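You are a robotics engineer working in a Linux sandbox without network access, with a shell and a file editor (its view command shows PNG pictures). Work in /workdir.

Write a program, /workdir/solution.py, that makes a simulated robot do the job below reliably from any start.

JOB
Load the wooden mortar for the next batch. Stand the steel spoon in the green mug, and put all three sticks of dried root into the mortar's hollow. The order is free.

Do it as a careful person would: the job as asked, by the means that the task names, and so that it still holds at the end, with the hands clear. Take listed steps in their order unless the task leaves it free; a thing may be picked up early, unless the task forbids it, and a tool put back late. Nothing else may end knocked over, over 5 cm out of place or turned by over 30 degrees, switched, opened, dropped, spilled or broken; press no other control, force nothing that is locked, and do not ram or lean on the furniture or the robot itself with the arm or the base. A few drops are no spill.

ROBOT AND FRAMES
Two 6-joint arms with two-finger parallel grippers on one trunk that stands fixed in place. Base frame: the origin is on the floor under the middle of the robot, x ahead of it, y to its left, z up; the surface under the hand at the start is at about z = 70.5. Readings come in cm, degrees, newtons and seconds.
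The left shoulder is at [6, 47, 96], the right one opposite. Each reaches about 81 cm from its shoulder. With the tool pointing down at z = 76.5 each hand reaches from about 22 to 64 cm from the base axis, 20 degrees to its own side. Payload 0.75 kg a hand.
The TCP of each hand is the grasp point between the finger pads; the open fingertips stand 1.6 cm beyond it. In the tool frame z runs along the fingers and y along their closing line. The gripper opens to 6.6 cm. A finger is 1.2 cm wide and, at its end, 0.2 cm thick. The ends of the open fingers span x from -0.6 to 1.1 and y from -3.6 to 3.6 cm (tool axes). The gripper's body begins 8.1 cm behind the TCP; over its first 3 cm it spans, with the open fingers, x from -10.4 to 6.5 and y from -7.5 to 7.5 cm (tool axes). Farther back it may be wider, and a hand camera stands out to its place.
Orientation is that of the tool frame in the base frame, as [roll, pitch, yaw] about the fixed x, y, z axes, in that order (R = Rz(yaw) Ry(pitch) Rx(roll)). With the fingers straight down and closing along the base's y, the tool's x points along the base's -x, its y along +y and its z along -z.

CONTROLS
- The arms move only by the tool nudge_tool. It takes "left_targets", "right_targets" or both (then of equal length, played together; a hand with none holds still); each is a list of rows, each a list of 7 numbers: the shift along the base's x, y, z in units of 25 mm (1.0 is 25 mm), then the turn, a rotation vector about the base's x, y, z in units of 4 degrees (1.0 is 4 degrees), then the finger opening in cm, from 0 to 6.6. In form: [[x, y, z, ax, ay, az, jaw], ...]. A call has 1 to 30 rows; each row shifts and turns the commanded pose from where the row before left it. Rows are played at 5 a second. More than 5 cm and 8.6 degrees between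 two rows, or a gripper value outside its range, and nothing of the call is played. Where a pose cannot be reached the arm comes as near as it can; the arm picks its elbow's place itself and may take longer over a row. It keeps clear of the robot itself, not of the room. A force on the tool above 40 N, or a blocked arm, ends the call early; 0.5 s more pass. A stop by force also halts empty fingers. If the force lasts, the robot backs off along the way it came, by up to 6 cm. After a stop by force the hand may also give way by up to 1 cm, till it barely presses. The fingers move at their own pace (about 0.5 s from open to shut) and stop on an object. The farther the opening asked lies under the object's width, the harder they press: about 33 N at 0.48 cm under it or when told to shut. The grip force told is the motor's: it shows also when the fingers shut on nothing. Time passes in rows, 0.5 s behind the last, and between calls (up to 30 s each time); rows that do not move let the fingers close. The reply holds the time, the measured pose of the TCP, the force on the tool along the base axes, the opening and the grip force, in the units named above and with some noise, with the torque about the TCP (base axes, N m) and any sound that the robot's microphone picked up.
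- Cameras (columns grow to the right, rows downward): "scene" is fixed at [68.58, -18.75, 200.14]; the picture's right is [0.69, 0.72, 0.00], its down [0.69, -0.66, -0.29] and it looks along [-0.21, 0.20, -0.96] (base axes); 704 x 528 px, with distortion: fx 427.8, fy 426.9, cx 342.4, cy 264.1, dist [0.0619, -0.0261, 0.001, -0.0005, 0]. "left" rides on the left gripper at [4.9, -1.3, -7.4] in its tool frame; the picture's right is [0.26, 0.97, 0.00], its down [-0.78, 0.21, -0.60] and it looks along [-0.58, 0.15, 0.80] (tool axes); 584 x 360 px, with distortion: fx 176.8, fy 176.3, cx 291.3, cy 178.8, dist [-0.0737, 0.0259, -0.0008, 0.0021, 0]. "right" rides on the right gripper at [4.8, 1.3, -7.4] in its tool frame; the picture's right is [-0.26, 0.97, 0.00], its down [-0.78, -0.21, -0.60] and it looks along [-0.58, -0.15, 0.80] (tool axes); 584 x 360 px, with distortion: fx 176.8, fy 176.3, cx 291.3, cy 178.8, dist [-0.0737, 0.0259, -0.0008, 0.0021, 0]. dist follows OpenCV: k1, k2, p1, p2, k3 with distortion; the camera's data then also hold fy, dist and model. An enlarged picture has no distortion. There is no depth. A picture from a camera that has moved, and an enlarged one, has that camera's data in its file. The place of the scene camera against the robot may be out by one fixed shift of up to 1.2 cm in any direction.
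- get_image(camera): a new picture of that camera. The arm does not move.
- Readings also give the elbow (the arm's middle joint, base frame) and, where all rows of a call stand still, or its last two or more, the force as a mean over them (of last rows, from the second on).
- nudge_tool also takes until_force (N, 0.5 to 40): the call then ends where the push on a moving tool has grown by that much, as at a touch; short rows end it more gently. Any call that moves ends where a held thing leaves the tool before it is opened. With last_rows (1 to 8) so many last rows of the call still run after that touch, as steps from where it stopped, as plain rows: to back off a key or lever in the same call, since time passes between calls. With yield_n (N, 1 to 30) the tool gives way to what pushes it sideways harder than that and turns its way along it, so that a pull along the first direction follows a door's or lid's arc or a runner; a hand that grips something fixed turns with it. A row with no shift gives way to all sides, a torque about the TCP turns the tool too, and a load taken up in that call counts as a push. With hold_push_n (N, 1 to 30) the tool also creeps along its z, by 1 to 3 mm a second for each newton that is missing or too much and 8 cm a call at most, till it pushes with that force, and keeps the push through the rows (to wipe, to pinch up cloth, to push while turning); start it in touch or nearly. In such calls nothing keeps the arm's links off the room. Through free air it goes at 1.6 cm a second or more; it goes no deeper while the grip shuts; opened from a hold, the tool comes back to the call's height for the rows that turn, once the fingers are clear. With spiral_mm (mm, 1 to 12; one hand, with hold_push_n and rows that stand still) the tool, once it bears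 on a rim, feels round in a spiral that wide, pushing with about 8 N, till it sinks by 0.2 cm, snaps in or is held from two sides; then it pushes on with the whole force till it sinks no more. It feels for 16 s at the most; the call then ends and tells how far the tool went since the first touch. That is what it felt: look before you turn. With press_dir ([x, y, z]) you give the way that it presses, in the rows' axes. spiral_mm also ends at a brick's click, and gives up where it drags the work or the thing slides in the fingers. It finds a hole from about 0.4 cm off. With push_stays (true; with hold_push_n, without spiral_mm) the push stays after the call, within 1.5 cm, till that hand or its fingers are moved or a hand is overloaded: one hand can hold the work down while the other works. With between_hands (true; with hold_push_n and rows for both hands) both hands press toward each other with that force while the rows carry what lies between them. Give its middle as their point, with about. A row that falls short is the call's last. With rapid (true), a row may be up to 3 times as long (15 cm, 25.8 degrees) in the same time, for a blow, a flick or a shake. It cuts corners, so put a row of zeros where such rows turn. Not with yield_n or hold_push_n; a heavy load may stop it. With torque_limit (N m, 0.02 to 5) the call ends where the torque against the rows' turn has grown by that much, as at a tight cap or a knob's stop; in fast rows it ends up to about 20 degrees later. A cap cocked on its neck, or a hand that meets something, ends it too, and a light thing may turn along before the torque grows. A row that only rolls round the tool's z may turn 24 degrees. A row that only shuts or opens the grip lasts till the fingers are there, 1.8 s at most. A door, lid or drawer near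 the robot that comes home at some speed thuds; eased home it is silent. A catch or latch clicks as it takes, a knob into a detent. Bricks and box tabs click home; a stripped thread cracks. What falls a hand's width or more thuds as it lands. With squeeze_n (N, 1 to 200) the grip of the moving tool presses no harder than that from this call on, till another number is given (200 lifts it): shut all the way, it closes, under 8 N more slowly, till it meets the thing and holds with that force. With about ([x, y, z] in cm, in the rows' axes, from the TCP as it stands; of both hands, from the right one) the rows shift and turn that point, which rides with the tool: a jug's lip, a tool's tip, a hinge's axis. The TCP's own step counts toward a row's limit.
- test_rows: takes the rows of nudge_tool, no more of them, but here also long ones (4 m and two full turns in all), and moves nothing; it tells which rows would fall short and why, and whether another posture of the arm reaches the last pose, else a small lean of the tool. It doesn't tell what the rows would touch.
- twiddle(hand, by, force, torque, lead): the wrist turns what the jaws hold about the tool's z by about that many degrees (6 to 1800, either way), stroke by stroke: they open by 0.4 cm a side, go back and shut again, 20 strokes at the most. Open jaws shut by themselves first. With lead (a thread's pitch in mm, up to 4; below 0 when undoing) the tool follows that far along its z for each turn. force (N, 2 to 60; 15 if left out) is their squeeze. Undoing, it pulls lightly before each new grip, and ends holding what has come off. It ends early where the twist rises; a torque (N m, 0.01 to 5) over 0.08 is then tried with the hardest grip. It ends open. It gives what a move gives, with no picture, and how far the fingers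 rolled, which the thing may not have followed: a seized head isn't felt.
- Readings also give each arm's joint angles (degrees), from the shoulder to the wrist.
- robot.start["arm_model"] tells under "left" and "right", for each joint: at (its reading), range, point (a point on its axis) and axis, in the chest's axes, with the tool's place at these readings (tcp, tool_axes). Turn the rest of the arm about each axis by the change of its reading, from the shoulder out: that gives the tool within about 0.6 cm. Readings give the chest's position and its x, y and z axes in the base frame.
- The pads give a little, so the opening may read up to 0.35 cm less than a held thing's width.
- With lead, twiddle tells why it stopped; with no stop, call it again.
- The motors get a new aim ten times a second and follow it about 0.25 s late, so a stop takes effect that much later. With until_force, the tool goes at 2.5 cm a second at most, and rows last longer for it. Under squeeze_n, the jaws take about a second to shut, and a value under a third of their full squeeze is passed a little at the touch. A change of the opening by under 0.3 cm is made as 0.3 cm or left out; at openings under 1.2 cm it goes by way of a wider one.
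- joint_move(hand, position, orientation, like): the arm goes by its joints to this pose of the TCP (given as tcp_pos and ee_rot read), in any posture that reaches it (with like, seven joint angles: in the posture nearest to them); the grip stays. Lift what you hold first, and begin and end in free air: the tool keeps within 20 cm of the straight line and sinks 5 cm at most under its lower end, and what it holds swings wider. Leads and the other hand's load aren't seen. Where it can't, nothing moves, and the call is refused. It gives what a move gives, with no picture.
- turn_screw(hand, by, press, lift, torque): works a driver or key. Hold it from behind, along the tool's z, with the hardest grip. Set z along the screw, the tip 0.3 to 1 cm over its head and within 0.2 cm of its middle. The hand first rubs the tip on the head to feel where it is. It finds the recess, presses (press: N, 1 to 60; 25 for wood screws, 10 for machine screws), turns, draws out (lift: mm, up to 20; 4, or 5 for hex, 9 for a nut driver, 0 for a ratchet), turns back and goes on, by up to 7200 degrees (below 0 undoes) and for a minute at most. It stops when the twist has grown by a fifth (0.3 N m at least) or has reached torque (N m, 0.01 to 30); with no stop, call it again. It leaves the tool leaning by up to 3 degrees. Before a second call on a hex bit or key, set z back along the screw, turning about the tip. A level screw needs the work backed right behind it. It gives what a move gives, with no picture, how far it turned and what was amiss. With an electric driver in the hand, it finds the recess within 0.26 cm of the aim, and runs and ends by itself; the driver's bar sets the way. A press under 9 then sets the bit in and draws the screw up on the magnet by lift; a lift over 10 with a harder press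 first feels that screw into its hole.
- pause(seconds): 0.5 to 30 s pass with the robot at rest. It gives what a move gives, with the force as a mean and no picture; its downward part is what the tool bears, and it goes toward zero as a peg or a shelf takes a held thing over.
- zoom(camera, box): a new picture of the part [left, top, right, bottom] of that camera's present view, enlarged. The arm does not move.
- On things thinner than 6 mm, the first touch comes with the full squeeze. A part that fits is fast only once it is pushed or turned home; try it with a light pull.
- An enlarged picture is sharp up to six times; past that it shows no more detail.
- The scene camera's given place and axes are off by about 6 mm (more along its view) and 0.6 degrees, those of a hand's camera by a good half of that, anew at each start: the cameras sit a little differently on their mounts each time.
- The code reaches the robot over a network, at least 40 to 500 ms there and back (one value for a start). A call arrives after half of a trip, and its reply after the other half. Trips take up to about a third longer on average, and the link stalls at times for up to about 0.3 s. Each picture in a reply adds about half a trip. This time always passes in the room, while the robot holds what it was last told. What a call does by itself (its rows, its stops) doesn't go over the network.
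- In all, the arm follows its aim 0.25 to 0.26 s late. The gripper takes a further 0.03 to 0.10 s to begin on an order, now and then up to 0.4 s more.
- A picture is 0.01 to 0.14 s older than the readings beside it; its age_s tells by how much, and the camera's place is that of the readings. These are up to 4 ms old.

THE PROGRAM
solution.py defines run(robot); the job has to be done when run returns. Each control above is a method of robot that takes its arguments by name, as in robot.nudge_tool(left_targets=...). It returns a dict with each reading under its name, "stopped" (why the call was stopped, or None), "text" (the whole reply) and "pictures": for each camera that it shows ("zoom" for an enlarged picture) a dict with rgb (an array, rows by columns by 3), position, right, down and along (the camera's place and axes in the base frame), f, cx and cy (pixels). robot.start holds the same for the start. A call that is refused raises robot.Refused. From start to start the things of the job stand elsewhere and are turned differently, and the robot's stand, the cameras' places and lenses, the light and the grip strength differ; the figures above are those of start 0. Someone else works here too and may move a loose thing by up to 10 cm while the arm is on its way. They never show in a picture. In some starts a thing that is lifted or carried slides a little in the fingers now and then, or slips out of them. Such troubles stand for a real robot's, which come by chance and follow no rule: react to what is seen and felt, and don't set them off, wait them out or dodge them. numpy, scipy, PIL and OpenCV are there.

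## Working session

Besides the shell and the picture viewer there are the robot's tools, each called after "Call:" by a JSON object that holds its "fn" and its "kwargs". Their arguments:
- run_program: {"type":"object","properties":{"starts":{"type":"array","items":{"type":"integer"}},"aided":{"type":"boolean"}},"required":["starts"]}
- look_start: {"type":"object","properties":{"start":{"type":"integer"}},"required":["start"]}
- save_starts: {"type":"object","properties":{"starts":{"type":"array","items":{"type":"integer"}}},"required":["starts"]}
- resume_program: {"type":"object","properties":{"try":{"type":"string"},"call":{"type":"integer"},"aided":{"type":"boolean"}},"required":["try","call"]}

Start 0 reads:
t: 0.0
left_tcp_pos: [32.28, 14.66, 101.64]
left_ee_rot: [179.5, -0.4, 179.9]
left_ft_force: [0.5, 0.2, -0.6]
left_torque: [-0.07, -0.04, -0.01]
left_grip_width: 6.59
left_finger_force: 0.1
left_joint angles: [50.9, 11.9, 0.0, 82.9, 0.0, 85.9, 50.8]
left_elbow: [13.6, 37.69, 124.07]
right_tcp_pos: [32.73, -13.46, 106.05]
right_ee_rot: [-179.6, -0.4, -179.9]
right_ft_force: [0.0, -0.3, 0.1]
right_torque: [-0.01, 0.0, 0.04]
right_grip_width: 6.59
right_finger_force: 0.0
right_joint angles: [51.4, 14.4, 0.0, 71.0, 0.1, 95.2, 51.3]
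right_elbow: [14.18, -36.7, 123.61]
chest position: [-0.01, -0.0, 96.01]
chest axes: [[1.0, 0.0, 0.0], [0.0, 1.0, 0.0], [0.0, 0.0, 1.0]]
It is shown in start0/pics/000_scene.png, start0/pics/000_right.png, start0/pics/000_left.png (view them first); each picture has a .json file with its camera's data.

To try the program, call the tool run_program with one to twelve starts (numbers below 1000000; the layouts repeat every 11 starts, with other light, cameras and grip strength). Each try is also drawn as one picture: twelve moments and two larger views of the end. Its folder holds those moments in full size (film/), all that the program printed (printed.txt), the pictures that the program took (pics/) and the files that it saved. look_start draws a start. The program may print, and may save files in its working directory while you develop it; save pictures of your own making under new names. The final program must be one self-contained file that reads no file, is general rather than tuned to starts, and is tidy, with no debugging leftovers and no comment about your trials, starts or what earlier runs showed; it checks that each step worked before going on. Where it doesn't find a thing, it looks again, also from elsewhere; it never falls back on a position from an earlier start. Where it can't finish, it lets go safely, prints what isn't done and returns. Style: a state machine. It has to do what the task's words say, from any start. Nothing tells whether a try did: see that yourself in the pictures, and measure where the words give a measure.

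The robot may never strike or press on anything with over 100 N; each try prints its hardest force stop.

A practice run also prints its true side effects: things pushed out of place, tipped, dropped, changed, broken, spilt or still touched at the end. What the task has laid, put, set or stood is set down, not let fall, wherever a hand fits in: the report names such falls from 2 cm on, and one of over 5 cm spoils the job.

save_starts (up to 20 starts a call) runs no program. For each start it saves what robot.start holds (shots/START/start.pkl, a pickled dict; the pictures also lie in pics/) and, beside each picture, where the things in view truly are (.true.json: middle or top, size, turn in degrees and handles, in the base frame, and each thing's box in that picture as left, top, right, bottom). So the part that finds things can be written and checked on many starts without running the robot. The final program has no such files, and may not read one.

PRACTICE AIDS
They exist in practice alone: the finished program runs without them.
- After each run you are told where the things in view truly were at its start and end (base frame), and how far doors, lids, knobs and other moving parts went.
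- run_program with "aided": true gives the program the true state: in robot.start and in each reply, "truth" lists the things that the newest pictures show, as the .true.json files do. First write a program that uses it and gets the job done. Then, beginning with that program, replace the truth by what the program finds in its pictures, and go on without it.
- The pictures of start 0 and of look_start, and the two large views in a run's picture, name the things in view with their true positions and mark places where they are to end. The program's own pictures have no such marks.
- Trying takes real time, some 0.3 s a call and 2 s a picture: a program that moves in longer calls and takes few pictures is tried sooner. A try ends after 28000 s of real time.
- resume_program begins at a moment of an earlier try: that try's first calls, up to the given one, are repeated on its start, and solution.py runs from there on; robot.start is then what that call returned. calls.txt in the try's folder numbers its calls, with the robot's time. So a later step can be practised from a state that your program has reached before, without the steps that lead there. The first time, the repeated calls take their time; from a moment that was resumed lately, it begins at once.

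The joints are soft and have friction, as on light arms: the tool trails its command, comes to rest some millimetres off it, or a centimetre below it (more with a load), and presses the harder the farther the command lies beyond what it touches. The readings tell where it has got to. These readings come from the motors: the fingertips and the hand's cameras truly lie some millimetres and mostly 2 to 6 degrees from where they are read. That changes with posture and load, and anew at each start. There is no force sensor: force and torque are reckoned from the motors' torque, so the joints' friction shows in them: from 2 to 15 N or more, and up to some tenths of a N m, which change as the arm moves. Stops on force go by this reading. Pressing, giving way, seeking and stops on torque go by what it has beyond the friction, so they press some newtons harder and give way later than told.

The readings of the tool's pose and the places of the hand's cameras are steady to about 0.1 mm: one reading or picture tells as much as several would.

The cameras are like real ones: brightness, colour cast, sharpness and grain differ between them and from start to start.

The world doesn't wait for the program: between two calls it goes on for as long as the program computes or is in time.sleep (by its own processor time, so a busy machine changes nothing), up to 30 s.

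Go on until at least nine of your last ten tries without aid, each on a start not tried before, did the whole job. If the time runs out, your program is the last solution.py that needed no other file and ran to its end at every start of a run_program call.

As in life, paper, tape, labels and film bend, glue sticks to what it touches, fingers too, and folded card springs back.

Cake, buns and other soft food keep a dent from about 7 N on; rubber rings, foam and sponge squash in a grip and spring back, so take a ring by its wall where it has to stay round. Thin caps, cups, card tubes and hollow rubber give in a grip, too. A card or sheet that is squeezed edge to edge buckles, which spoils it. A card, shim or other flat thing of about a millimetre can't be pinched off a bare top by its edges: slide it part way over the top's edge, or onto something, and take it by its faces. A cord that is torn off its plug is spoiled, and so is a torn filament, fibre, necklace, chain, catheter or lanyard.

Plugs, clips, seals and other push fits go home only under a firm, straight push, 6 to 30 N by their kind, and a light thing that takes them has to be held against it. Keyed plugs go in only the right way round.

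```bash
cd /workdir && ls -laR . | head -50 && cat start0/pics/*.json && nproc && free -g && python3 -V && pip list 2>/dev/null
```

```text
.:
total 16
drwxr-xr-x  4 agent agent 4096 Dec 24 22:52 .
drwxr-xr-x 22 root  root  4096 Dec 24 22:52 ..
drwxr-xr-x  2 agent agent 4096 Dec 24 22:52 pics
drwxr-xr-x  3 agent agent 4096 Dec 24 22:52 start0

./pics:
total 8
drwxr-xr-x 2 agent agent 4096 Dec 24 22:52 .
drwxr-xr-x 4 agent agent 4096 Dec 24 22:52 ..

./start0:
total 12
drwxr-xr-x 3 agent agent 4096 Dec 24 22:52 .
drwxr-xr-x 4 agent agent 4096 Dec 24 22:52 ..
drwxr-xr-x 2 agent agent 4096 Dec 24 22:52 pics

./start0/pics:
total 1216
drwxr-xr-x 2 agent agent   4096 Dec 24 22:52 .
drwxr-xr-x 3 agent agent   4096 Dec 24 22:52 ..
-rw-r--r-- 1 agent agent    275 Jan  1  1970 000_left.json
-rw-r--r-- 1 agent agent 324511 Jan  1  1970 000_left.png
-rw-r--r-- 1 agent agent    275 Jan  1  1970 000_right.json
-rw-r--r-- 1 agent agent 300257 Jan  1  1970 000_right.png
-rw-r--r-- 1 agent agent    274 Jan  1  1970 000_scene.json
-rw-r--r-- 1 agent agent 593766 Jan  1  1970 000_scene.png
{"position": [27.49, 13.29, 109.04], "right": [-0.2551, 0.9669, 0.0103], "down": [0.7805, 0.1996, 0.5924], "along": [0.5707, 0.1592, -0.8056], "f": 176.8, "cx": 291.3, "cy": 178.8, "fy": 176.3, "dist": [-0.0737, 0.0259, -0.0008, 0.0021, 0], "model": "radial", "age_s": 0.022}{"position": [27.8, -12.1, 113.45], "right": [0.2544, 0.967, -0.0094], "down": [0.7812, -0.1998, 0.5914], "along": [0.5701, -0.1579, -0.8063], "f": 176.8, "cx": 291.3, "cy": 178.8, "fy": 176.3, "dist": [-0.0737, 0.0259, -0.0008, 0.0021, 0], "model": "radial", "age_s": 0.049}{"position": [68.58, -18.75, 200.14], "right": [0.6907, 0.7232, 0.0], "down": [0.6913, -0.6602, -0.2937], "along": [-0.2124, 0.2028, -0.9559], "f": 427.8, "cx":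 342.4, "cy": 264.1, "fy": 426.9, "dist": [0.0619, -0.0261, 0.001, -0.0005, 0], "model": "radial", "age_s": 0.097}2
               total        used        free      shared  buff/cache   available
Mem:               3           0           3           0           0           3
Swap:              0           0           0
Python 3.13.15
```

View /workdir/start0/pics/000_scene.png

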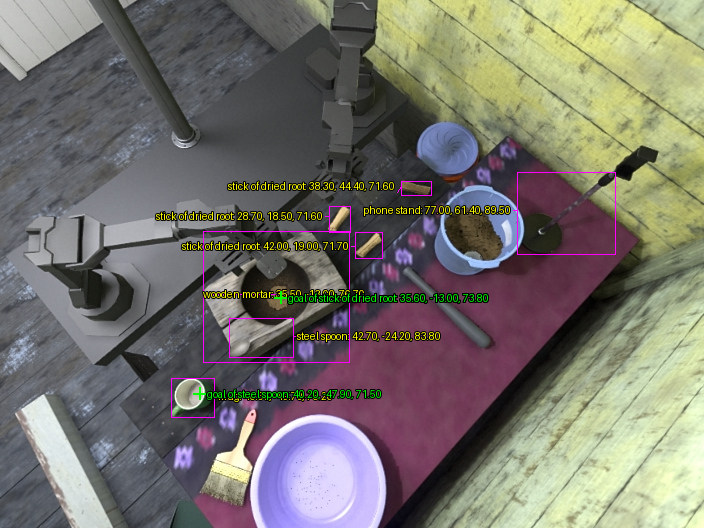

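View /workdir/start0/pics/000_right.png

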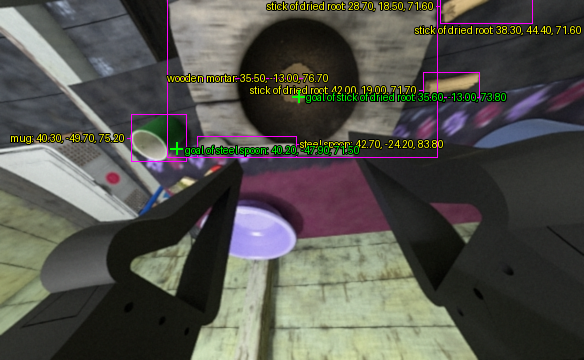

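View /workdir/start0/pics/000_left.png

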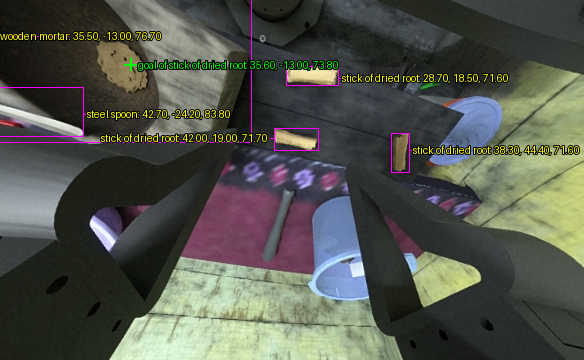

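Call:
{"fn": "save_starts", "kwargs": {"starts": [0,1,2,3,4,5,6,7,8,9,10,11,12,13,14,15,16,17,18,19]}}

```text
shots/0: start.pkl, pics/000_scene.true.json, pics/000_right.true.json, pics/000_left.true.json
shots/1: start.pkl, pics/000_scene.true.json, pics/000_right.true.json, pics/000_left.true.json
shots/2: start.pkl, pics/000_scene.true.json, pics/000_right.true.json, pics/000_left.true.json
shots/3: start.pkl, pics/000_scene.true.json, pics/000_right.true.json, pics/000_left.true.json
shots/4: start.pkl, pics/000_scene.true.json, pics/000_right.true.json, pics/000_left.true.json
shots/5: start.pkl, pics/000_scene.true.json, pics/000_right.true.json, pics/000_left.true.json
shots/6: start.pkl, pics/000_scene.true.json, pics/000_right.true.json, pics/000_left.true.json
shots/7: start.pkl, pics/000_scene.true.json, pics/000_right.true.json, pics/000_left.true.json
shots/8: start.pkl, pics/000_scene.true.json, pics/000_right.true.json, pics/000_left.true.json
shots/9: start.pkl, pics/000_scene.true.json, pics/000_right.true.json, pics/000_left.true.json
shots/10: start.pkl, pics/000_scene.true.json, pics/000_right.true.json, pics/000_left.true.json
shots/11: start.pkl, pics/000_scene.true.json, pics/000_right.true.json, pics/000_left.true.json
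shots/12: start.pkl, pics/000_scene.true.json, pics/000_right.true.json, pics/000_left.true.json
shots/13: start.pkl, pics/000_scene.true.json, pics/000_right.true.json, pics/000_left.true.json
shots/14: start.pkl, pics/000_scene.true.json, pics/000_right.true.json, pics/000_left.true.json
shots/15: start.pkl, pics/000_scene.true.json, pics/000_right.true.json, pics/000_left.true.json
shots/16: start.pkl, pics/000_scene.true.json, pics/000_right.true.json, pics/000_left.true.json
shots/17: start.pkl, pics/000_scene.true.json, pics/000_right.true.json, pics/000_left.true.json
shots/18: start.pkl, pics/000_scene.true.json, pics/000_right.true.json, pics/000_left.true.json
shots/19: start.pkl, pics/000_scene.true.json, pics/000_right.true.json, pics/000_left.true.json
```

```bash
cd /workdir && python3 -c "
import numpy, scipy, PIL, cv2
print(numpy.__version__, scipy.__version__, PIL.__version__, cv2.__version__)
"; python3 -c "import sklearn" ; python3 -c "import torch"; python3 -c "import matplotlib"; python3 -c "import skimage"; which gcc g++ cc; ls -R shots | head -40
```

```text
2.3.5 1.16.1 12.3.0 4.12.0
shots:
0
1
10
11
12
13
14
15
16
17
18
19
2
3
4
5
6
7
8
9

shots/0:
pics
start.pkl

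shots/0/pics:
000_left.json
000_left.png
000_left.true.json
000_right.json
000_right.png
000_right.true.json
000_scene.json
000_scene.png
000_scene.true.json

shots/1:
pics
start.pklTraceback (most recent call last):
  File "<string>", line 1, in <module>
    import sklearn
ModuleNotFoundError: No module named 'sklearn'
Traceback (most recent call last):
  File "<string>", line 1, in <module>
    import torch
ModuleNotFoundError: No module named 'torch'
Traceback (most recent call last):
  File "<string>", line 1, in <module>
    import matplotlib
ModuleNotFoundError: No module named 'matplotlib'
Traceback (most recent call last):
  File "<string>", line 1, in <module>
    import skimage
ModuleNotFoundError: No module named 'skimage'
which: no gcc in (/usr/local/sbin:/usr/local/bin:/usr/sbin:/usr/bin:/sbin:/bin)
which: no g++ in (/usr/local/sbin:/usr/local/bin:/usr/sbin:/usr/bin:/sbin:/bin)
which: no cc in (/usr/local/sbin:/usr/local/bin:/usr/sbin:/usr/bin:/sbin:/bin)
```

```bash
cd /workdir && cat shots/0/pics/000_scene.true.json; echo; python3 -c "
import pickle
s=pickle.load(open('shots/0/start.pkl','rb'))
for k,v in s.items():
    if k=='pictures':
        for c,p in v.items():
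            print(c,{a:(b if a!='rgb' else b.shape) for a,b in p.items()})
    else: print(k,':',v)
"
```

```text
{"time_s": 0.0, "things": [{"name": "steel spoon", "centre": [42.7, -24.2, 83.8], "size": [18.9, 3.9, 1.8], "yaw": -102.0, "tilt": 17, "foot_top_z": [82.4, 85.3], "handles": [[43.2, -21.7, 83.8]], "box": [229, 318, 293, 357]}, {"name": "mug", "centre": [40.3, -49.7, 75.2], "size": [11.6, 7.8, 9.5], "yaw": -86.0, "tilt": 0, "foot_top_z": [70.5, 80.0], "handles": [[40.7, -55.0, 76.0]], "box": [171, 378, 214, 417]}, {"name": "phone stand", "centre": [77.0, 61.4, 89.5], "size": [13.8, 13.8, 38.0], "yaw": 22.0, "tilt": 0, "foot_top_z": [70.5, 108.5], "box": [517, 172, 615, 254]}, {"name": "stick of dried root", "centre": [28.7, 18.5, 71.6], "size": [9.8, 3.2, 2.2], "yaw": -77.0, "tilt": 0, "foot_top_z": [70.5, 72.7], "box": [329, 206, 350, 232]}, {"name": "wooden mortar", "centre": [35.5, -13.0, 76.7], "size": [36.0, 23.2, 12.5], "yaw": -102.0, "tilt": 0, "foot_top_z": [70.5, 83.0], "box": [203, 231, 349, 362]}, {"name": "stick of dried root", "centre": [42.0, 19.0, 71.7], "size": [9.8, 3.2, 2.4], "yaw": -90.0, "tilt": 0, "foot_top_z": [70.5, 72.9], "box": [355, 232, 382, 258]}, {"name": "stick of dried root", "centre": [38.3, 44.4, 71.6], "size": [9.7, 3.4, 2.3], "yaw": -150.0, "tilt": 0, "foot_top_z": [70.5, 72.8], "box": [401, 181, 431, 195]}]}
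stopped : None
text : t: 0.0
left_tcp_pos: [32.28, 14.66, 101.64]
left_ee_rot: [179.5, -0.4, 179.9]
left_ft_force: [0.5, 0.2, -0.6]
left_torque: [-0.07, -0.04, -0.01]
left_grip_width: 6.59
left_finger_force: 0.1
left_joint angles: [50.9, 11.9, 0.0, 82.9, 0.0, 85.9, 50.8]
left_elbow: [13.6, 37.69, 124.07]
right_tcp_pos: [32.73, -13.46, 106.05]
right_ee_rot: [-179.6, -0.4, -179.9]
right_ft_force: [0.0, -0.3, 0.1]
right_torque: [-0.01, 0.0, 0.04]
right_grip_width: 6.59
right_finger_force: 0.0
right_joint angles: [51.4, 14.4, 0.0, 71.0, 0.1, 95.2, 51.3]
right_elbow: [14.18, -36.7, 123.61]
chest position: [-0.01, -0.0, 96.01]
chest axes: [[1.0, 0.0, 0.0], [0.0, 1.0, 0.0], [0.0, 0.0, 1.0]]
t : 0.0
left_tcp_pos : [32.28, 14.66, 101.64]
left_ee_rot : [179.5, -0.4, 179.9]
left_ft_force : [0.5, 0.2, -0.6]
left_torque : [-0.07, -0.04, -0.01]
left_grip_width : 6.59
left_finger_force : 0.1
left_joint angles : [50.9, 11.9, 0.0, 82.9, 0.0, 85.9, 50.8]
left_elbow : [13.6, 37.69, 124.07]
right_tcp_pos : [32.73, -13.46, 106.05]
right_ee_rot : [-179.6, -0.4, -179.9]
right_ft_force : [0.0, -0.3, 0.1]
right_torque : [-0.01, 0.0, 0.04]
right_grip_width : 6.59
right_finger_force : 0.0
right_joint angles : [51.4, 14.4, 0.0, 71.0, 0.1, 95.2, 51.3]
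right_elbow : [14.18, -36.7, 123.61]
chest position : [-0.01, -0.0, 96.01]
chest axes : [[1.0, 0.0, 0.0], [0.0, 1.0, 0.0], [0.0, 0.0, 1.0]]
scene {'position': array([ 68.58, -18.75, 200.14]), 'right': array([0.6907, 0.7232, 0.    ]), 'down': array([ 0.6913, -0.6602, -0.2937]), 'along': array([-0.2124,  0.2028, -0.9559]), 'f': 427.8, 'cx': 342.4, 'cy': 264.1, 'fy': 426.9, 'dist': array([ 0.0619, -0.0261,  0.001 , -0.0005,  0.    ]), 'model': 'radial', 'age_s': 0.097, 'rgb': (528, 704, 3)}
right {'position': array([ 27.8 , -12.1 , 113.45]), 'right': array([ 0.2544,  0.967 , -0.0094]), 'down': array([ 0.7812, -0.1998,  0.5914]), 'along': array([ 0.5701, -0.1579, -0.8063]), 'f': 176.8, 'cx': 291.3, 'cy': 178.8, 'fy': 176.3, 'dist': array([-0.0737,  0.0259, -0.0008,  0.0021,  0.    ]), 'model': 'radial', 'age_s': 0.049, 'rgb': (360, 584, 3)}
left {'position': array([ 27.49,  13.29, 109.04]), 'right': array([-0.2551,  0.9669,  0.0103]), 'down': array([0.7805, 0.1996, 0.5924]), 'along': array([ 0.5707,  0.1592, -0.8056]), 'f': 176.8, 'cx': 291.3, 'cy': 178.8, 'fy': 176.3, 'dist': array([-0.0737,  0.0259, -0.0008,  0.0021,  0.    ]), 'model': 'radial', 'age_s': 0.022, 'rgb': (360, 584, 3)}
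arm_model : {'left': {'at': [50.92, 11.93, 0.0, 82.87, -0.01, 85.88, 50.81], 'range': [[-175.0, 175.0], [-104.0, 70.0], [0.0, 0.0], [2.0, 178.0], [-175.0, 175.0], [-105.0, 126.0], [-175.0, 175.0]], 'point': [[6.0, 47.0, -4.8], [6.0, 47.0, 0.0], [6.0, 47.0, 0.0], [13.58, 37.67, 28.12], [26.15, 22.19, 26.45], [32.43, 14.46, 25.61], [32.35, 14.56, 15.14]], 'axis': [[0.0, 0.0, -1.0], [0.7763, 0.6304, 0.0], [0.0, 0.0, 0.0], [0.7763, 0.6304, 0.0], [-0.6282, 0.7735, 0.0837], [0.7763, 0.6304, 0.0002], [0.0073, -0.0093, 0.9999]], 'slides': [False, False, False, False, False, False, False], 'tcp': [32.29, 14.65, 5.64], 'tool_axes': [[-1.0, 0.001, 0.0065], [0.0011, 1.0, 0.0093], [-0.0065, 0.0093, -0.9999]]}, 'right': {'at': [51.41, 14.36, 0.0, 71.0, 0.14, 95.24, 51.3], 'range': [[-175.0, 175.0], [-104.0, 70.0], [0.0, 0.0], [2.0, 178.0], [-175.0, 175.0], [-105.0, 126.0], [-175.0, 175.0]], 'point': [[6.0, -47.0, -4.81], [6.0, -47.0, 0.0], [6.0, -47.0, 0.0], [14.24, -36.68, 27.59], [26.67, -21.09, 29.2], [32.89, -13.3, 30.01], [32.8, -13.37, 19.54]], 'axis': [[0.0, 0.0, 1.0], [-0.7816, 0.6238, 0.0], [0.0, 0.0, 0.0], [-0.7816, 0.6238, 0.0], [0.6217, 0.7791, 0.0809], [-0.7817, 0.6236, 0.0025], [-0.0084, -0.0066, -0.9999]], 'slides': [False, False, False, False, False, False, False], 'tcp': [32.73, -13.44, 10.04], 'tool_axes': [[-1.0, -0.0014, 0.0076], [-0.0014, 1.0, -0.0066], [-0.0076, -0.0066, -0.9999]]}}
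```

```bash
cd /workdir && mkdir -p v && python3 -c "
from PIL import Image
for g,(a,b) in enumerate([(0,4),(4,8),(8,12),(12,16)]):
    W=Image.new('RGB',(1408,1056))
    for i,s in enumerate(range(a,b)):
        W.paste(Image.open(f'shots/{s}/pics/000_scene.png'),((i%2)*704,(i//2)*528))
    W.save(f'v/m{g}.png')
"
```

```text
(no output)
```

View /workdir/v/m0.png

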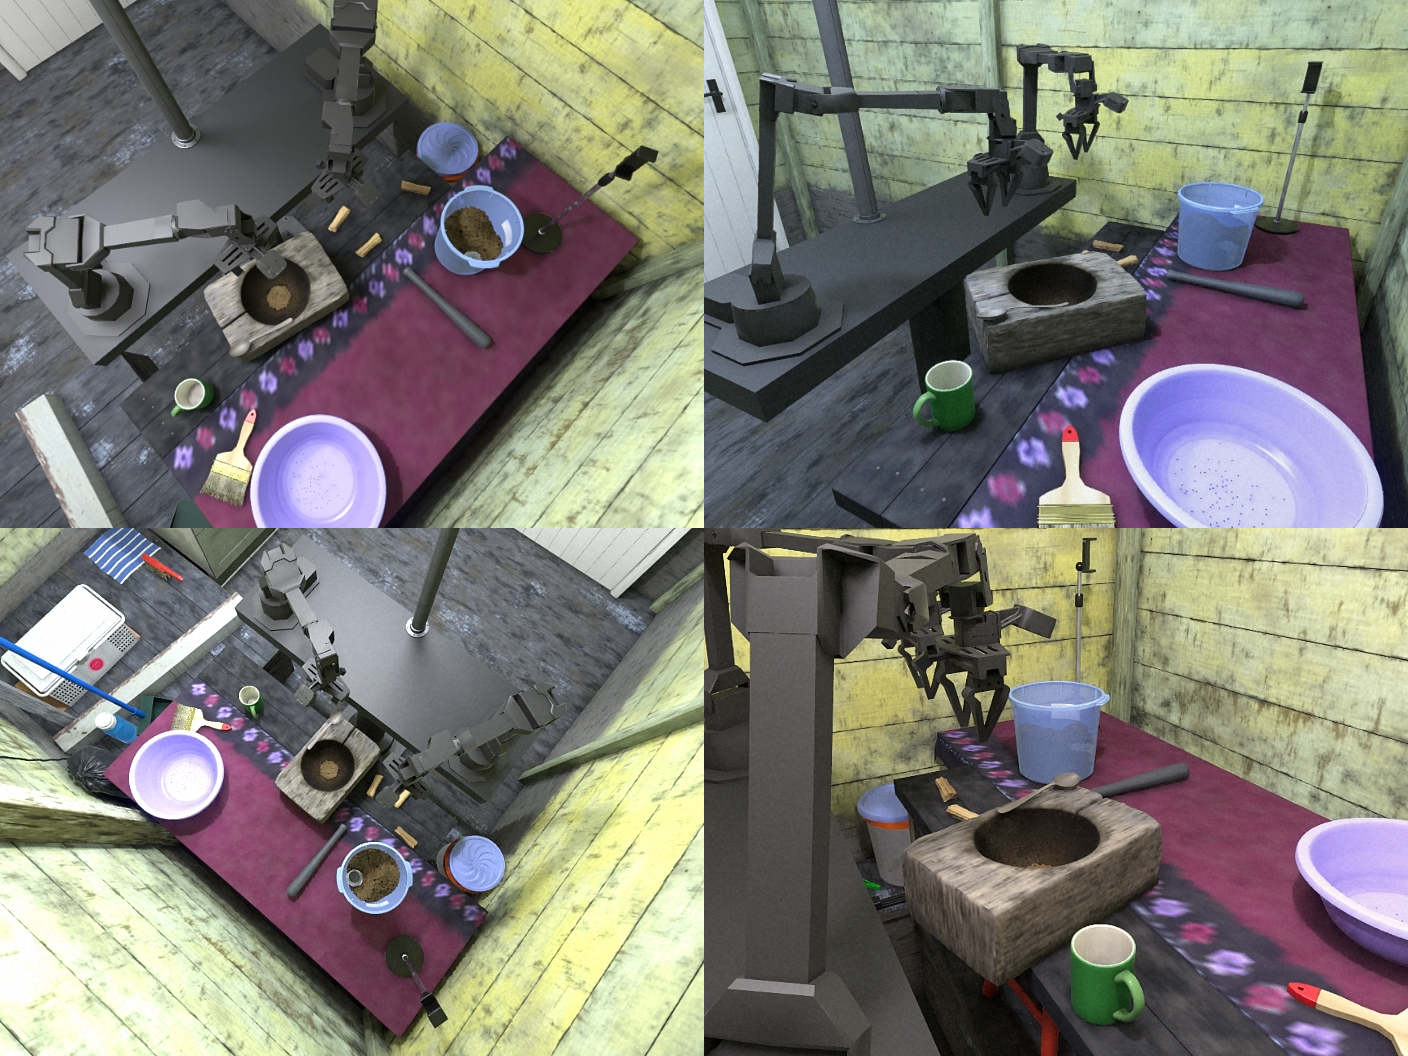

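View /workdir/v/m1.png

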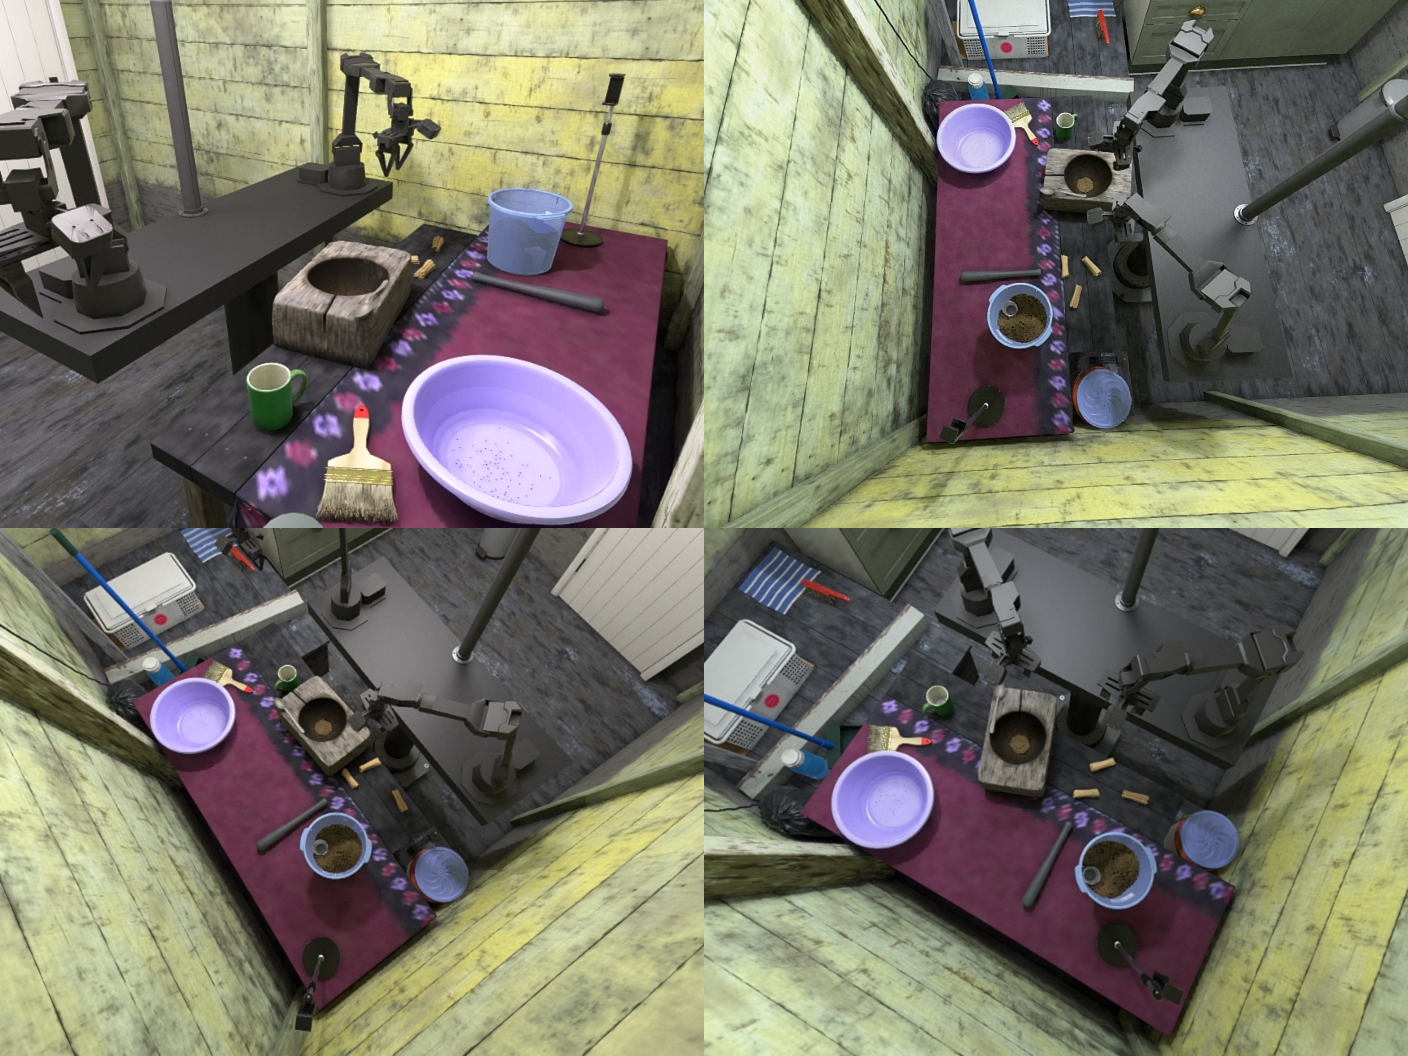

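View /workdir/v/m2.png

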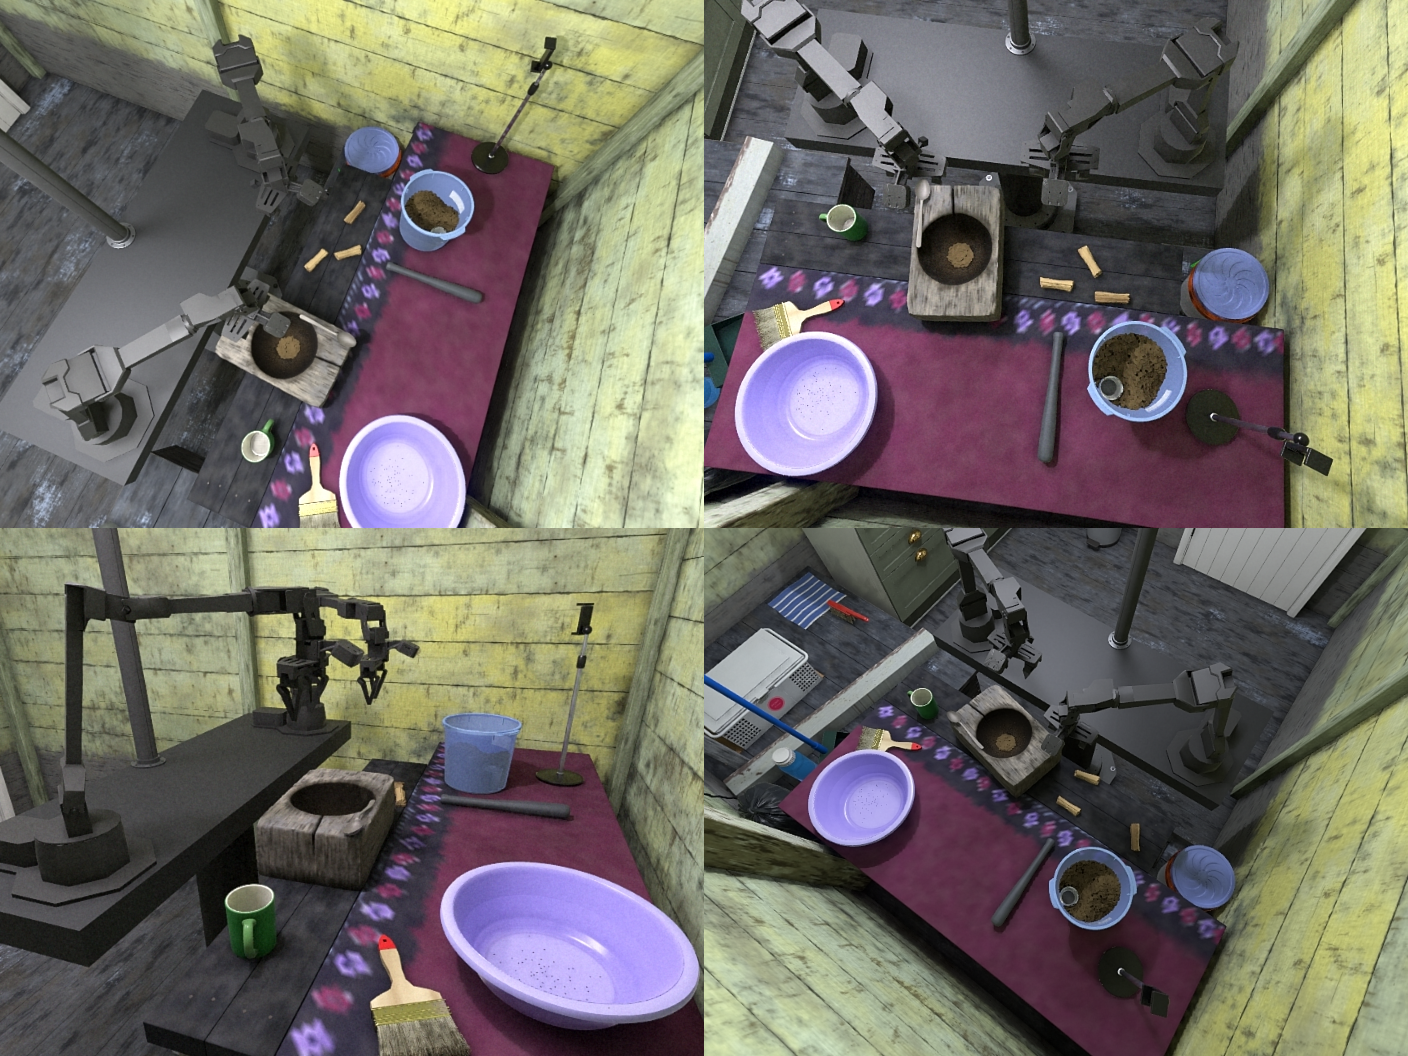

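```bash
cd /workdir && python3 -c "
import json,pickle
for s in range(20):
    T={}
    for c in ['scene','left','right']:
        for t in json.load(open(f'shots/{s}/pics/000_{c}.true.json'))['things']:
            T[(t['name'],tuple(t['centre']))]=t
    st=pickle.load(open(f'shots/{s}/start.pkl','rb'))
    print('---',s,st['left_tcp_pos'],st['right_tcp_pos'],st['pictures']['scene']['position'],st['pictures']['scene']['f'])
    for k in sorted(T):
        t=T[k]
        if s<12 or t['name'] in('wooden mortar',): print('  ',t['name'],t['centre'],t['size'],t['yaw'],t['tilt'],t['foot_top_z'],t.get('handles',''))
"
```

```text
--- 0 [32.28, 14.66, 101.64] [32.73, -13.46, 106.05] [ 68.58 -18.75 200.14] 427.8
   mug [40.3, -49.7, 75.2] [11.6, 7.8, 9.5] -86.0 0 [70.5, 80.0] [[40.7, -55.0, 76.0]]
   phone stand [77.0, 61.4, 89.5] [13.8, 13.8, 38.0] 22.0 0 [70.5, 108.5] 
   steel spoon [42.7, -24.2, 83.8] [18.9, 3.9, 1.8] -102.0 17 [82.4, 85.3] [[43.2, -21.7, 83.8]]
   stick of dried root [28.7, 18.5, 71.6] [9.8, 3.2, 2.2] -77.0 0 [70.5, 72.7] 
   stick of dried root [38.3, 44.4, 71.6] [9.7, 3.4, 2.3] -150.0 0 [70.5, 72.8] 
   stick of dried root [42.0, 19.0, 71.7] [9.8, 3.2, 2.4] -90.0 0 [70.5, 72.9] 
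   wooden mortar [35.5, -13.0, 76.7] [36.0, 23.2, 12.5] -102.0 0 [70.5, 83.0] 
--- 1 [36.33, 20.81, 105.26] [32.73, -13.49, 101.57] [ 83.15 -88.98 134.87] 468.5
   mug [38.7, -42.8, 75.2] [11.6, 7.8, 9.5] -103.0 0 [70.5, 80.0] [[37.5, -48.0, 76.0]]
   phone stand [83.9, 78.5, 89.5] [13.8, 13.8, 38.0] -5.0 0 [70.5, 108.5] 
   steel spoon [43.3, -22.1, 83.8] [18.9, 3.9, 1.8] -133.0 17 [82.4, 85.3] [[45.1, -20.1, 83.8]]
   stick of dried root [37.6, 25.9, 71.6] [9.8, 3.2, 2.2] 129.0 0 [70.5, 72.7] 
   stick of dried root [39.3, 36.9, 71.6] [9.7, 3.4, 2.3] -179.0 0 [70.5, 72.8] 
   stick of dried root [47.3, 28.2, 71.7] [9.8, 3.2, 2.4] 61.0 0 [70.5, 72.9] 
   wooden mortar [42.9, -8.7, 76.7] [36.0, 23.2, 12.5] -133.0 0 [70.5, 83.0] 
--- 2 [37.26, 33.36, 106.63] [28.87, -3.09, 104.05] [ 62.65  32.7  205.92] 342.5
   blue pail [63.3, 45.3, 80.4] [21.7, 21.5, 19.7] -90.0 0 [70.5, 90.2] 
   mug [41.6, -32.3, 75.2] [11.6, 7.8, 9.5] 52.0 0 [70.5, 80.0] [[44.9, -28.1, 76.0]]
   phone stand [78.2, 72.7, 89.5] [13.8, 13.8, 38.0] -19.0 0 [70.5, 108.5] 
   steel spoon [33.5, -1.2, 83.8] [18.9, 3.9, 1.8] 179.0 17 [82.4, 85.3] [[36.1, -1.2, 83.8]]
   stick of dried root [32.5, 36.8, 71.6] [9.8, 3.2, 2.2] 175.0 0 [70.5, 72.7] 
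   stick of dried root [35.8, 25.3, 71.7] [9.8, 3.2, 2.4] -168.0 0 [70.5, 72.9] 
   stick of dried root [44.0, 47.2, 71.6] [9.7, 3.4, 2.3] 86.0 0 [70.5, 72.8] 
   wooden mortar [43.1, 8.1, 76.7] [36.0, 23.2, 12.5] 179.0 0 [70.5, 83.0] 
--- 3 [36.45, 20.51, 101.65] [33.95, -10.16, 103.98] [  7.72 -77.81 127.58] 588.6
   mug [41.3, -31.9, 75.2] [11.6, 7.8, 9.5] -87.0 0 [70.5, 80.0] [[41.6, -37.2, 76.0]]
   phone stand [94.8, 66.8, 89.5] [13.8, 13.8, 38.0] 39.0 0 [70.5, 108.5] 
   steel spoon [51.1, 5.6, 83.8] [18.9, 3.9, 1.8] 16.0 17 [82.4, 85.3] [[48.5, 4.9, 83.8]]
   stick of dried root [44.1, 26.3, 71.6] [9.8, 3.2, 2.2] -70.0 0 [70.5, 72.7] 
   stick of dried root [44.7, 40.5, 71.6] [9.7, 3.4, 2.3] -96.0 0 [70.5, 72.8] 
   stick of dried root [50.8, 19.5, 71.7] [9.8, 3.2, 2.4] 85.0 0 [70.5, 72.9] 
   wooden mortar [44.4, -6.0, 76.7] [36.0, 23.2, 12.5] 16.0 0 [70.5, 83.0] 
--- 4 [37.2, 19.16, 101.6] [34.47, -69.79, 105.81] [ 95.43 -99.8  138.86] 495.5
   mug [46.6, -43.5, 75.2] [11.6, 7.8, 9.5] 62.0 0 [70.5, 80.0] [[49.1, -38.8, 76.0]]
   phone stand [81.0, 73.0, 89.5] [13.8, 13.8, 38.0] -10.0 0 [70.5, 108.5] 
   steel spoon [51.3, -16.4, 83.8] [18.9, 3.9, 1.8] -80.0 17 [82.4, 85.3] [[50.8, -13.8, 83.8]]
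   stick of dried root [38.8, 26.5, 71.6] [9.8, 3.2, 2.2] 29.0 0 [70.5, 72.7] 
   stick of dried root [43.3, 42.1, 71.6] [9.7, 3.4, 2.3] 104.0 0 [70.5, 72.8] 
   stick of dried root [47.0, 24.0, 71.7] [9.8, 3.2, 2.4] -90.0 0 [70.5, 72.9] 
   wooden mortar [40.4, -8.6, 76.7] [36.0, 23.2, 12.5] -80.0 0 [70.5, 83.0] 
--- 5 [34.03, 9.8, 101.5] [32.3, -14.65, 104.2] [ 58.73  46.91 201.86] 319.1
   mug [44.9, -51.3, 75.2] [11.6, 7.8, 9.5] -141.0 0 [70.5, 80.0] [[40.8, -54.7, 76.0]]
   phone stand [83.3, 66.4, 89.5] [13.8, 13.8, 38.0] -21.0 0 [70.5, 108.5] 
   steel spoon [49.8, -13.6, 83.8] [18.9, 3.9, 1.8] -8.0 17 [82.4, 85.3] [[47.2, -13.2, 83.8]]
   stick of dried root [39.1, 14.6, 71.6] [9.8, 3.2, 2.2] -53.0 0 [70.5, 72.7] 
   stick of dried root [46.5, 27.3, 71.6] [9.7, 3.4, 2.3] 70.0 0 [70.5, 72.8] 
   stick of dried root [50.3, 14.1, 71.7] [9.8, 3.2, 2.4] 89.0 0 [70.5, 72.9] 
   wooden mortar [39.0, -21.4, 76.7] [36.0, 23.2, 12.5] -9.0 0 [70.5, 83.0] 
--- 6 [33.8, 10.51, 101.56] [31.81, -72.45, 100.46] [ 72.01  45.96 206.92] 335.4
   mug [45.0, -37.6, 75.2] [11.6, 7.8, 9.5] 7.0 0 [70.5, 80.0] [[50.3, -36.9, 76.0]]
   phone stand [95.2, 63.9, 89.5] [13.8, 13.8, 38.0] 139.0 0 [70.5, 108.5] 
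   steel spoon [53.7, -18.8, 83.8] [18.9, 3.9, 1.8] -85.0 17 [82.4, 85.3] [[53.5, -16.2, 83.8]]
   stick of dried root [35.7, 33.7, 71.6] [9.7, 3.4, 2.3] 78.0 0 [70.5, 72.8] 
   stick of dried root [36.6, 14.0, 71.6] [9.8, 3.2, 2.2] -10.0 0 [70.5, 72.7] 
   stick of dried root [47.0, 14.0, 71.7] [9.8, 3.2, 2.4] -90.0 0 [70.5, 72.9] 
   wooden mortar [43.6, -10.1, 76.7] [36.0, 23.2, 12.5] -85.0 0 [70.5, 83.0] 
--- 7 [30.91, 17.42, 110.65] [32.64, -13.69, 105.53] [ 75.45  19.82 198.29] 346.1
   mug [46.2, -43.8, 75.2] [11.6, 7.8, 9.5] -22.0 0 [70.5, 80.0] [[51.1, -45.7, 76.0]]
   phone stand [88.8, 55.1, 89.5] [13.8, 13.8, 38.0] -83.0 0 [70.5, 108.5] 
   steel spoon [38.9, -20.9, 83.8] [18.9, 3.9, 1.8] -159.0 17 [82.4, 85.3] [[41.4, -20.0, 83.8]]
   stick of dried root [35.0, 21.5, 71.6] [9.8, 3.2, 2.2] 136.0 0 [70.5, 72.7] 
   stick of dried root [40.2, 37.7, 71.6] [9.7, 3.4, 2.3] 102.0 0 [70.5, 72.8] 
   stick of dried root [47.9, 21.4, 71.7] [9.8, 3.2, 2.4] 122.0 0 [70.5, 72.9] 
   wooden mortar [44.5, -8.8, 76.7] [36.0, 23.2, 12.5] -159.0 0 [70.5, 83.0] 
--- 8 [30.08, 18.8, 109.97] [33.88, -10.17, 101.56] [ 61.59 -19.77 204.8 ] 407.0
   mug [45.0, -38.4, 75.2] [11.6, 7.8, 9.5] 84.0 0 [70.5, 80.0] [[45.5, -33.1, 76.0]]
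   phone stand [81.8, 81.5, 89.5] [13.8, 13.8, 38.0] -80.0 0 [70.5, 108.5] 
   steel spoon [51.1, -3.6, 83.8] [18.9, 3.9, 1.8] -5.0 17 [82.4, 85.3] [[48.5, -3.3, 83.8]]
   stick of dried root [37.1, 19.2, 71.6] [9.8, 3.2, 2.2] 69.0 0 [70.5, 72.7] 
   stick of dried root [43.0, 40.9, 71.6] [9.7, 3.4, 2.3] -105.0 0 [70.5, 72.8] 
   stick of dried root [46.5, 25.8, 71.7] [9.8, 3.2, 2.4] -140.0 0 [70.5, 72.9] 
   wooden mortar [40.9, -12.1, 76.7] [36.0, 23.2, 12.5] -5.0 0 [70.5, 83.0] 
--- 9 [30.91, 17.3, 110.15] [32.42, -14.27, 101.57] [ 73.17  20.25 200.96] 461.9
   mug [37.6, -43.2, 75.2] [11.6, 7.8, 9.5] -93.0 0 [70.5, 80.0] [[37.3, -48.5, 76.0]]
   phone stand [76.9, 64.0, 89.5] [13.8, 13.8, 38.0] 70.0 0 [70.5, 108.5] 
   steel spoon [34.6, -19.0, 83.8] [18.9, 3.9, 1.8] -173.0 17 [82.4, 85.3] [[37.3, -18.7, 83.8]]
   stick of dried root [39.1, 27.8, 71.6] [9.8, 3.2, 2.2] 36.0 0 [70.5, 72.7] 
   stick of dried root [47.1, 19.0, 71.7] [9.8, 3.2, 2.4] -90.0 0 [70.5, 72.9] 
   stick of dried root [48.9, 34.9, 71.6] [9.7, 3.4, 2.3] -86.0 0 [70.5, 72.8] 
   wooden mortar [43.0, -8.6, 76.7] [36.0, 23.2, 12.5] -173.0 0 [70.5, 83.0] 
--- 10 [36.95, 19.66, 101.59] [32.52, -14.13, 105.07] [ 70.26 -99.58 126.82] 472.6
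   blue pail [63.3, 45.3, 80.4] [21.7, 21.5, 19.7] -90.0 0 [70.5, 90.2] 
   mug [34.3, -44.0, 75.2] [11.6, 7.8, 9.5] -65.0 0 [70.5, 80.0] [[36.6, -48.9, 76.0]]
   phone stand [88.2, 56.9, 89.5] [13.8, 13.8, 38.0] -143.0 0 [70.5, 108.5] 
   steel spoon [44.2, -14.2, 83.8] [18.9, 3.9, 1.8] -88.0 17 [82.4, 85.3] [[44.1, -11.6, 83.8]]
   stick of dried root [30.0, 23.2, 71.6] [9.8, 3.2, 2.2] 63.0 0 [70.5, 72.7] 
   stick of dried root [38.6, 33.3, 71.6] [9.7, 3.4, 2.3] 1.0 0 [70.5, 72.8] 
   stick of dried root [44.1, 25.0, 71.7] [9.8, 3.2, 2.4] -75.0 0 [70.5, 72.9] 
   wooden mortar [34.5, -5.1, 76.7] [36.0, 23.2, 12.5] -88.0 0 [70.5, 83.0] 
--- 11 [33.42, 11.75, 101.58] [25.99, -12.78, 107.28] [ 78.69  35.38 196.85] 365.1
   mug [40.3, -49.7, 75.2] [11.6, 7.8, 9.5] -86.0 0 [70.5, 80.0] [[40.7, -55.0, 76.0]]
   phone stand [77.0, 61.4, 89.5] [13.8, 13.8, 38.0] 22.0 0 [70.5, 108.5] 
   steel spoon [42.7, -24.2, 83.8] [18.9, 3.9, 1.8] -102.0 17 [82.4, 85.3] [[43.2, -21.7, 83.8]]
   stick of dried root [28.7, 18.5, 71.6] [9.8, 3.2, 2.2] -77.0 0 [70.5, 72.7] 
   stick of dried root [38.3, 44.4, 71.6] [9.7, 3.4, 2.3] -150.0 0 [70.5, 72.8] 
   stick of dried root [42.0, 19.0, 71.7] [9.8, 3.2, 2.4] -90.0 0 [70.5, 72.9] 
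   wooden mortar [35.5, -13.0, 76.7] [36.0, 23.2, 12.5] -102.0 0 [70.5, 83.0] 
--- 12 [33.01, 12.85, 104.68] [28.13, -7.25, 108.79] [ 63.08 -91.64 137.96] 526.3
   wooden mortar [42.9, -8.7, 76.7] [36.0, 23.2, 12.5] -133.0 0 [70.5, 83.0] 
--- 13 [40.91, 38.44, 107.56] [28.97, 0.35, 101.4] [-80.6   73.18 147.53] 672.2
   wooden mortar [43.1, 8.1, 76.7] [36.0, 23.2, 12.5] 179.0 0 [70.5, 83.0] 
--- 14 [36.34, 20.7, 104.54] [34.51, -7.98, 101.42] [ 82.76  19.18 207.42] 435.0
   wooden mortar [44.4, -6.0, 76.7] [36.0, 23.2, 12.5] 16.0 0 [70.5, 83.0] 
--- 15 [30.23, 18.53, 108.03] [34.49, -69.82, 107.1] [  85.9  -103.57  138.19] 537.8
   wooden mortar [40.4, -8.6, 76.7] [36.0, 23.2, 12.5] -80.0 0 [70.5, 83.0] 
--- 16 [33.9, 10.29, 101.59] [30.06, -18.86, 112.66] [ 72.75  10.27 206.87] 417.0
   wooden mortar [39.0, -21.4, 76.7] [36.0, 23.2, 12.5] -9.0 0 [70.5, 83.0] 
--- 17 [32.27, 14.56, 104.12] [31.86, -72.5, 103.61] [ 93.13  -5.68 211.11] 391.6
   wooden mortar [43.6, -10.1, 76.7] [36.0, 23.2, 12.5] -85.0 0 [70.5, 83.0] 
--- 18 [27.03, 10.66, 108.52] [37.17, -19.15, 101.61] [ 13.33 -86.41 130.07] 550.2
   wooden mortar [44.5, -8.8, 76.7] [36.0, 23.2, 12.5] -159.0 0 [70.5, 83.0] 
--- 19 [30.22, 18.59, 111.65] [27.46, -9.36, 106.86] [103.25 -79.7  127.75] 439.1
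   wooden mortar [40.9, -12.1, 76.7] [36.0, 23.2, 12.5] -5.0 0 [70.5, 83.0] 
```

View /workdir/v/m3.png

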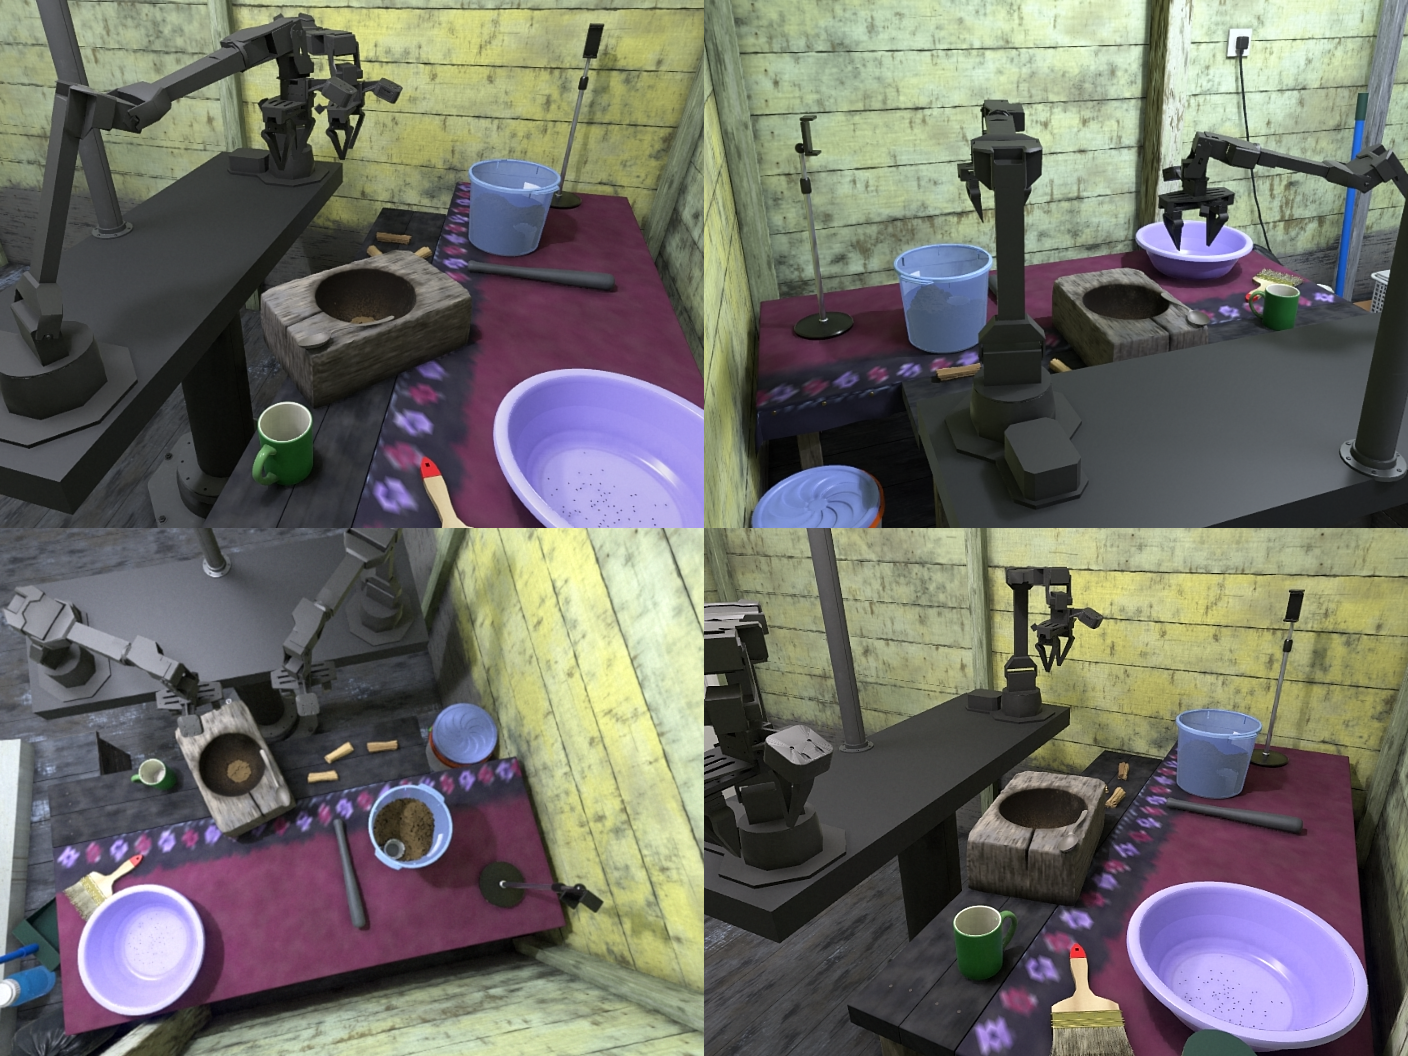

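```bash
cd /workdir && python3 -c "
from PIL import Image
W=Image.new('RGB',(584*3,360*4))
for i,s in enumerate(range(0,6)):
    W.paste(Image.open(f'shots/{s}/pics/000_left.png'),((i%3)*584,(i//3)*720))
    W.paste(Image.open(f'shots/{s}/pics/000_right.png'),((i%3)*584,(i//3)*720+360))
W.save(f'v/h0.png')
"
```

```text
(no output)
```

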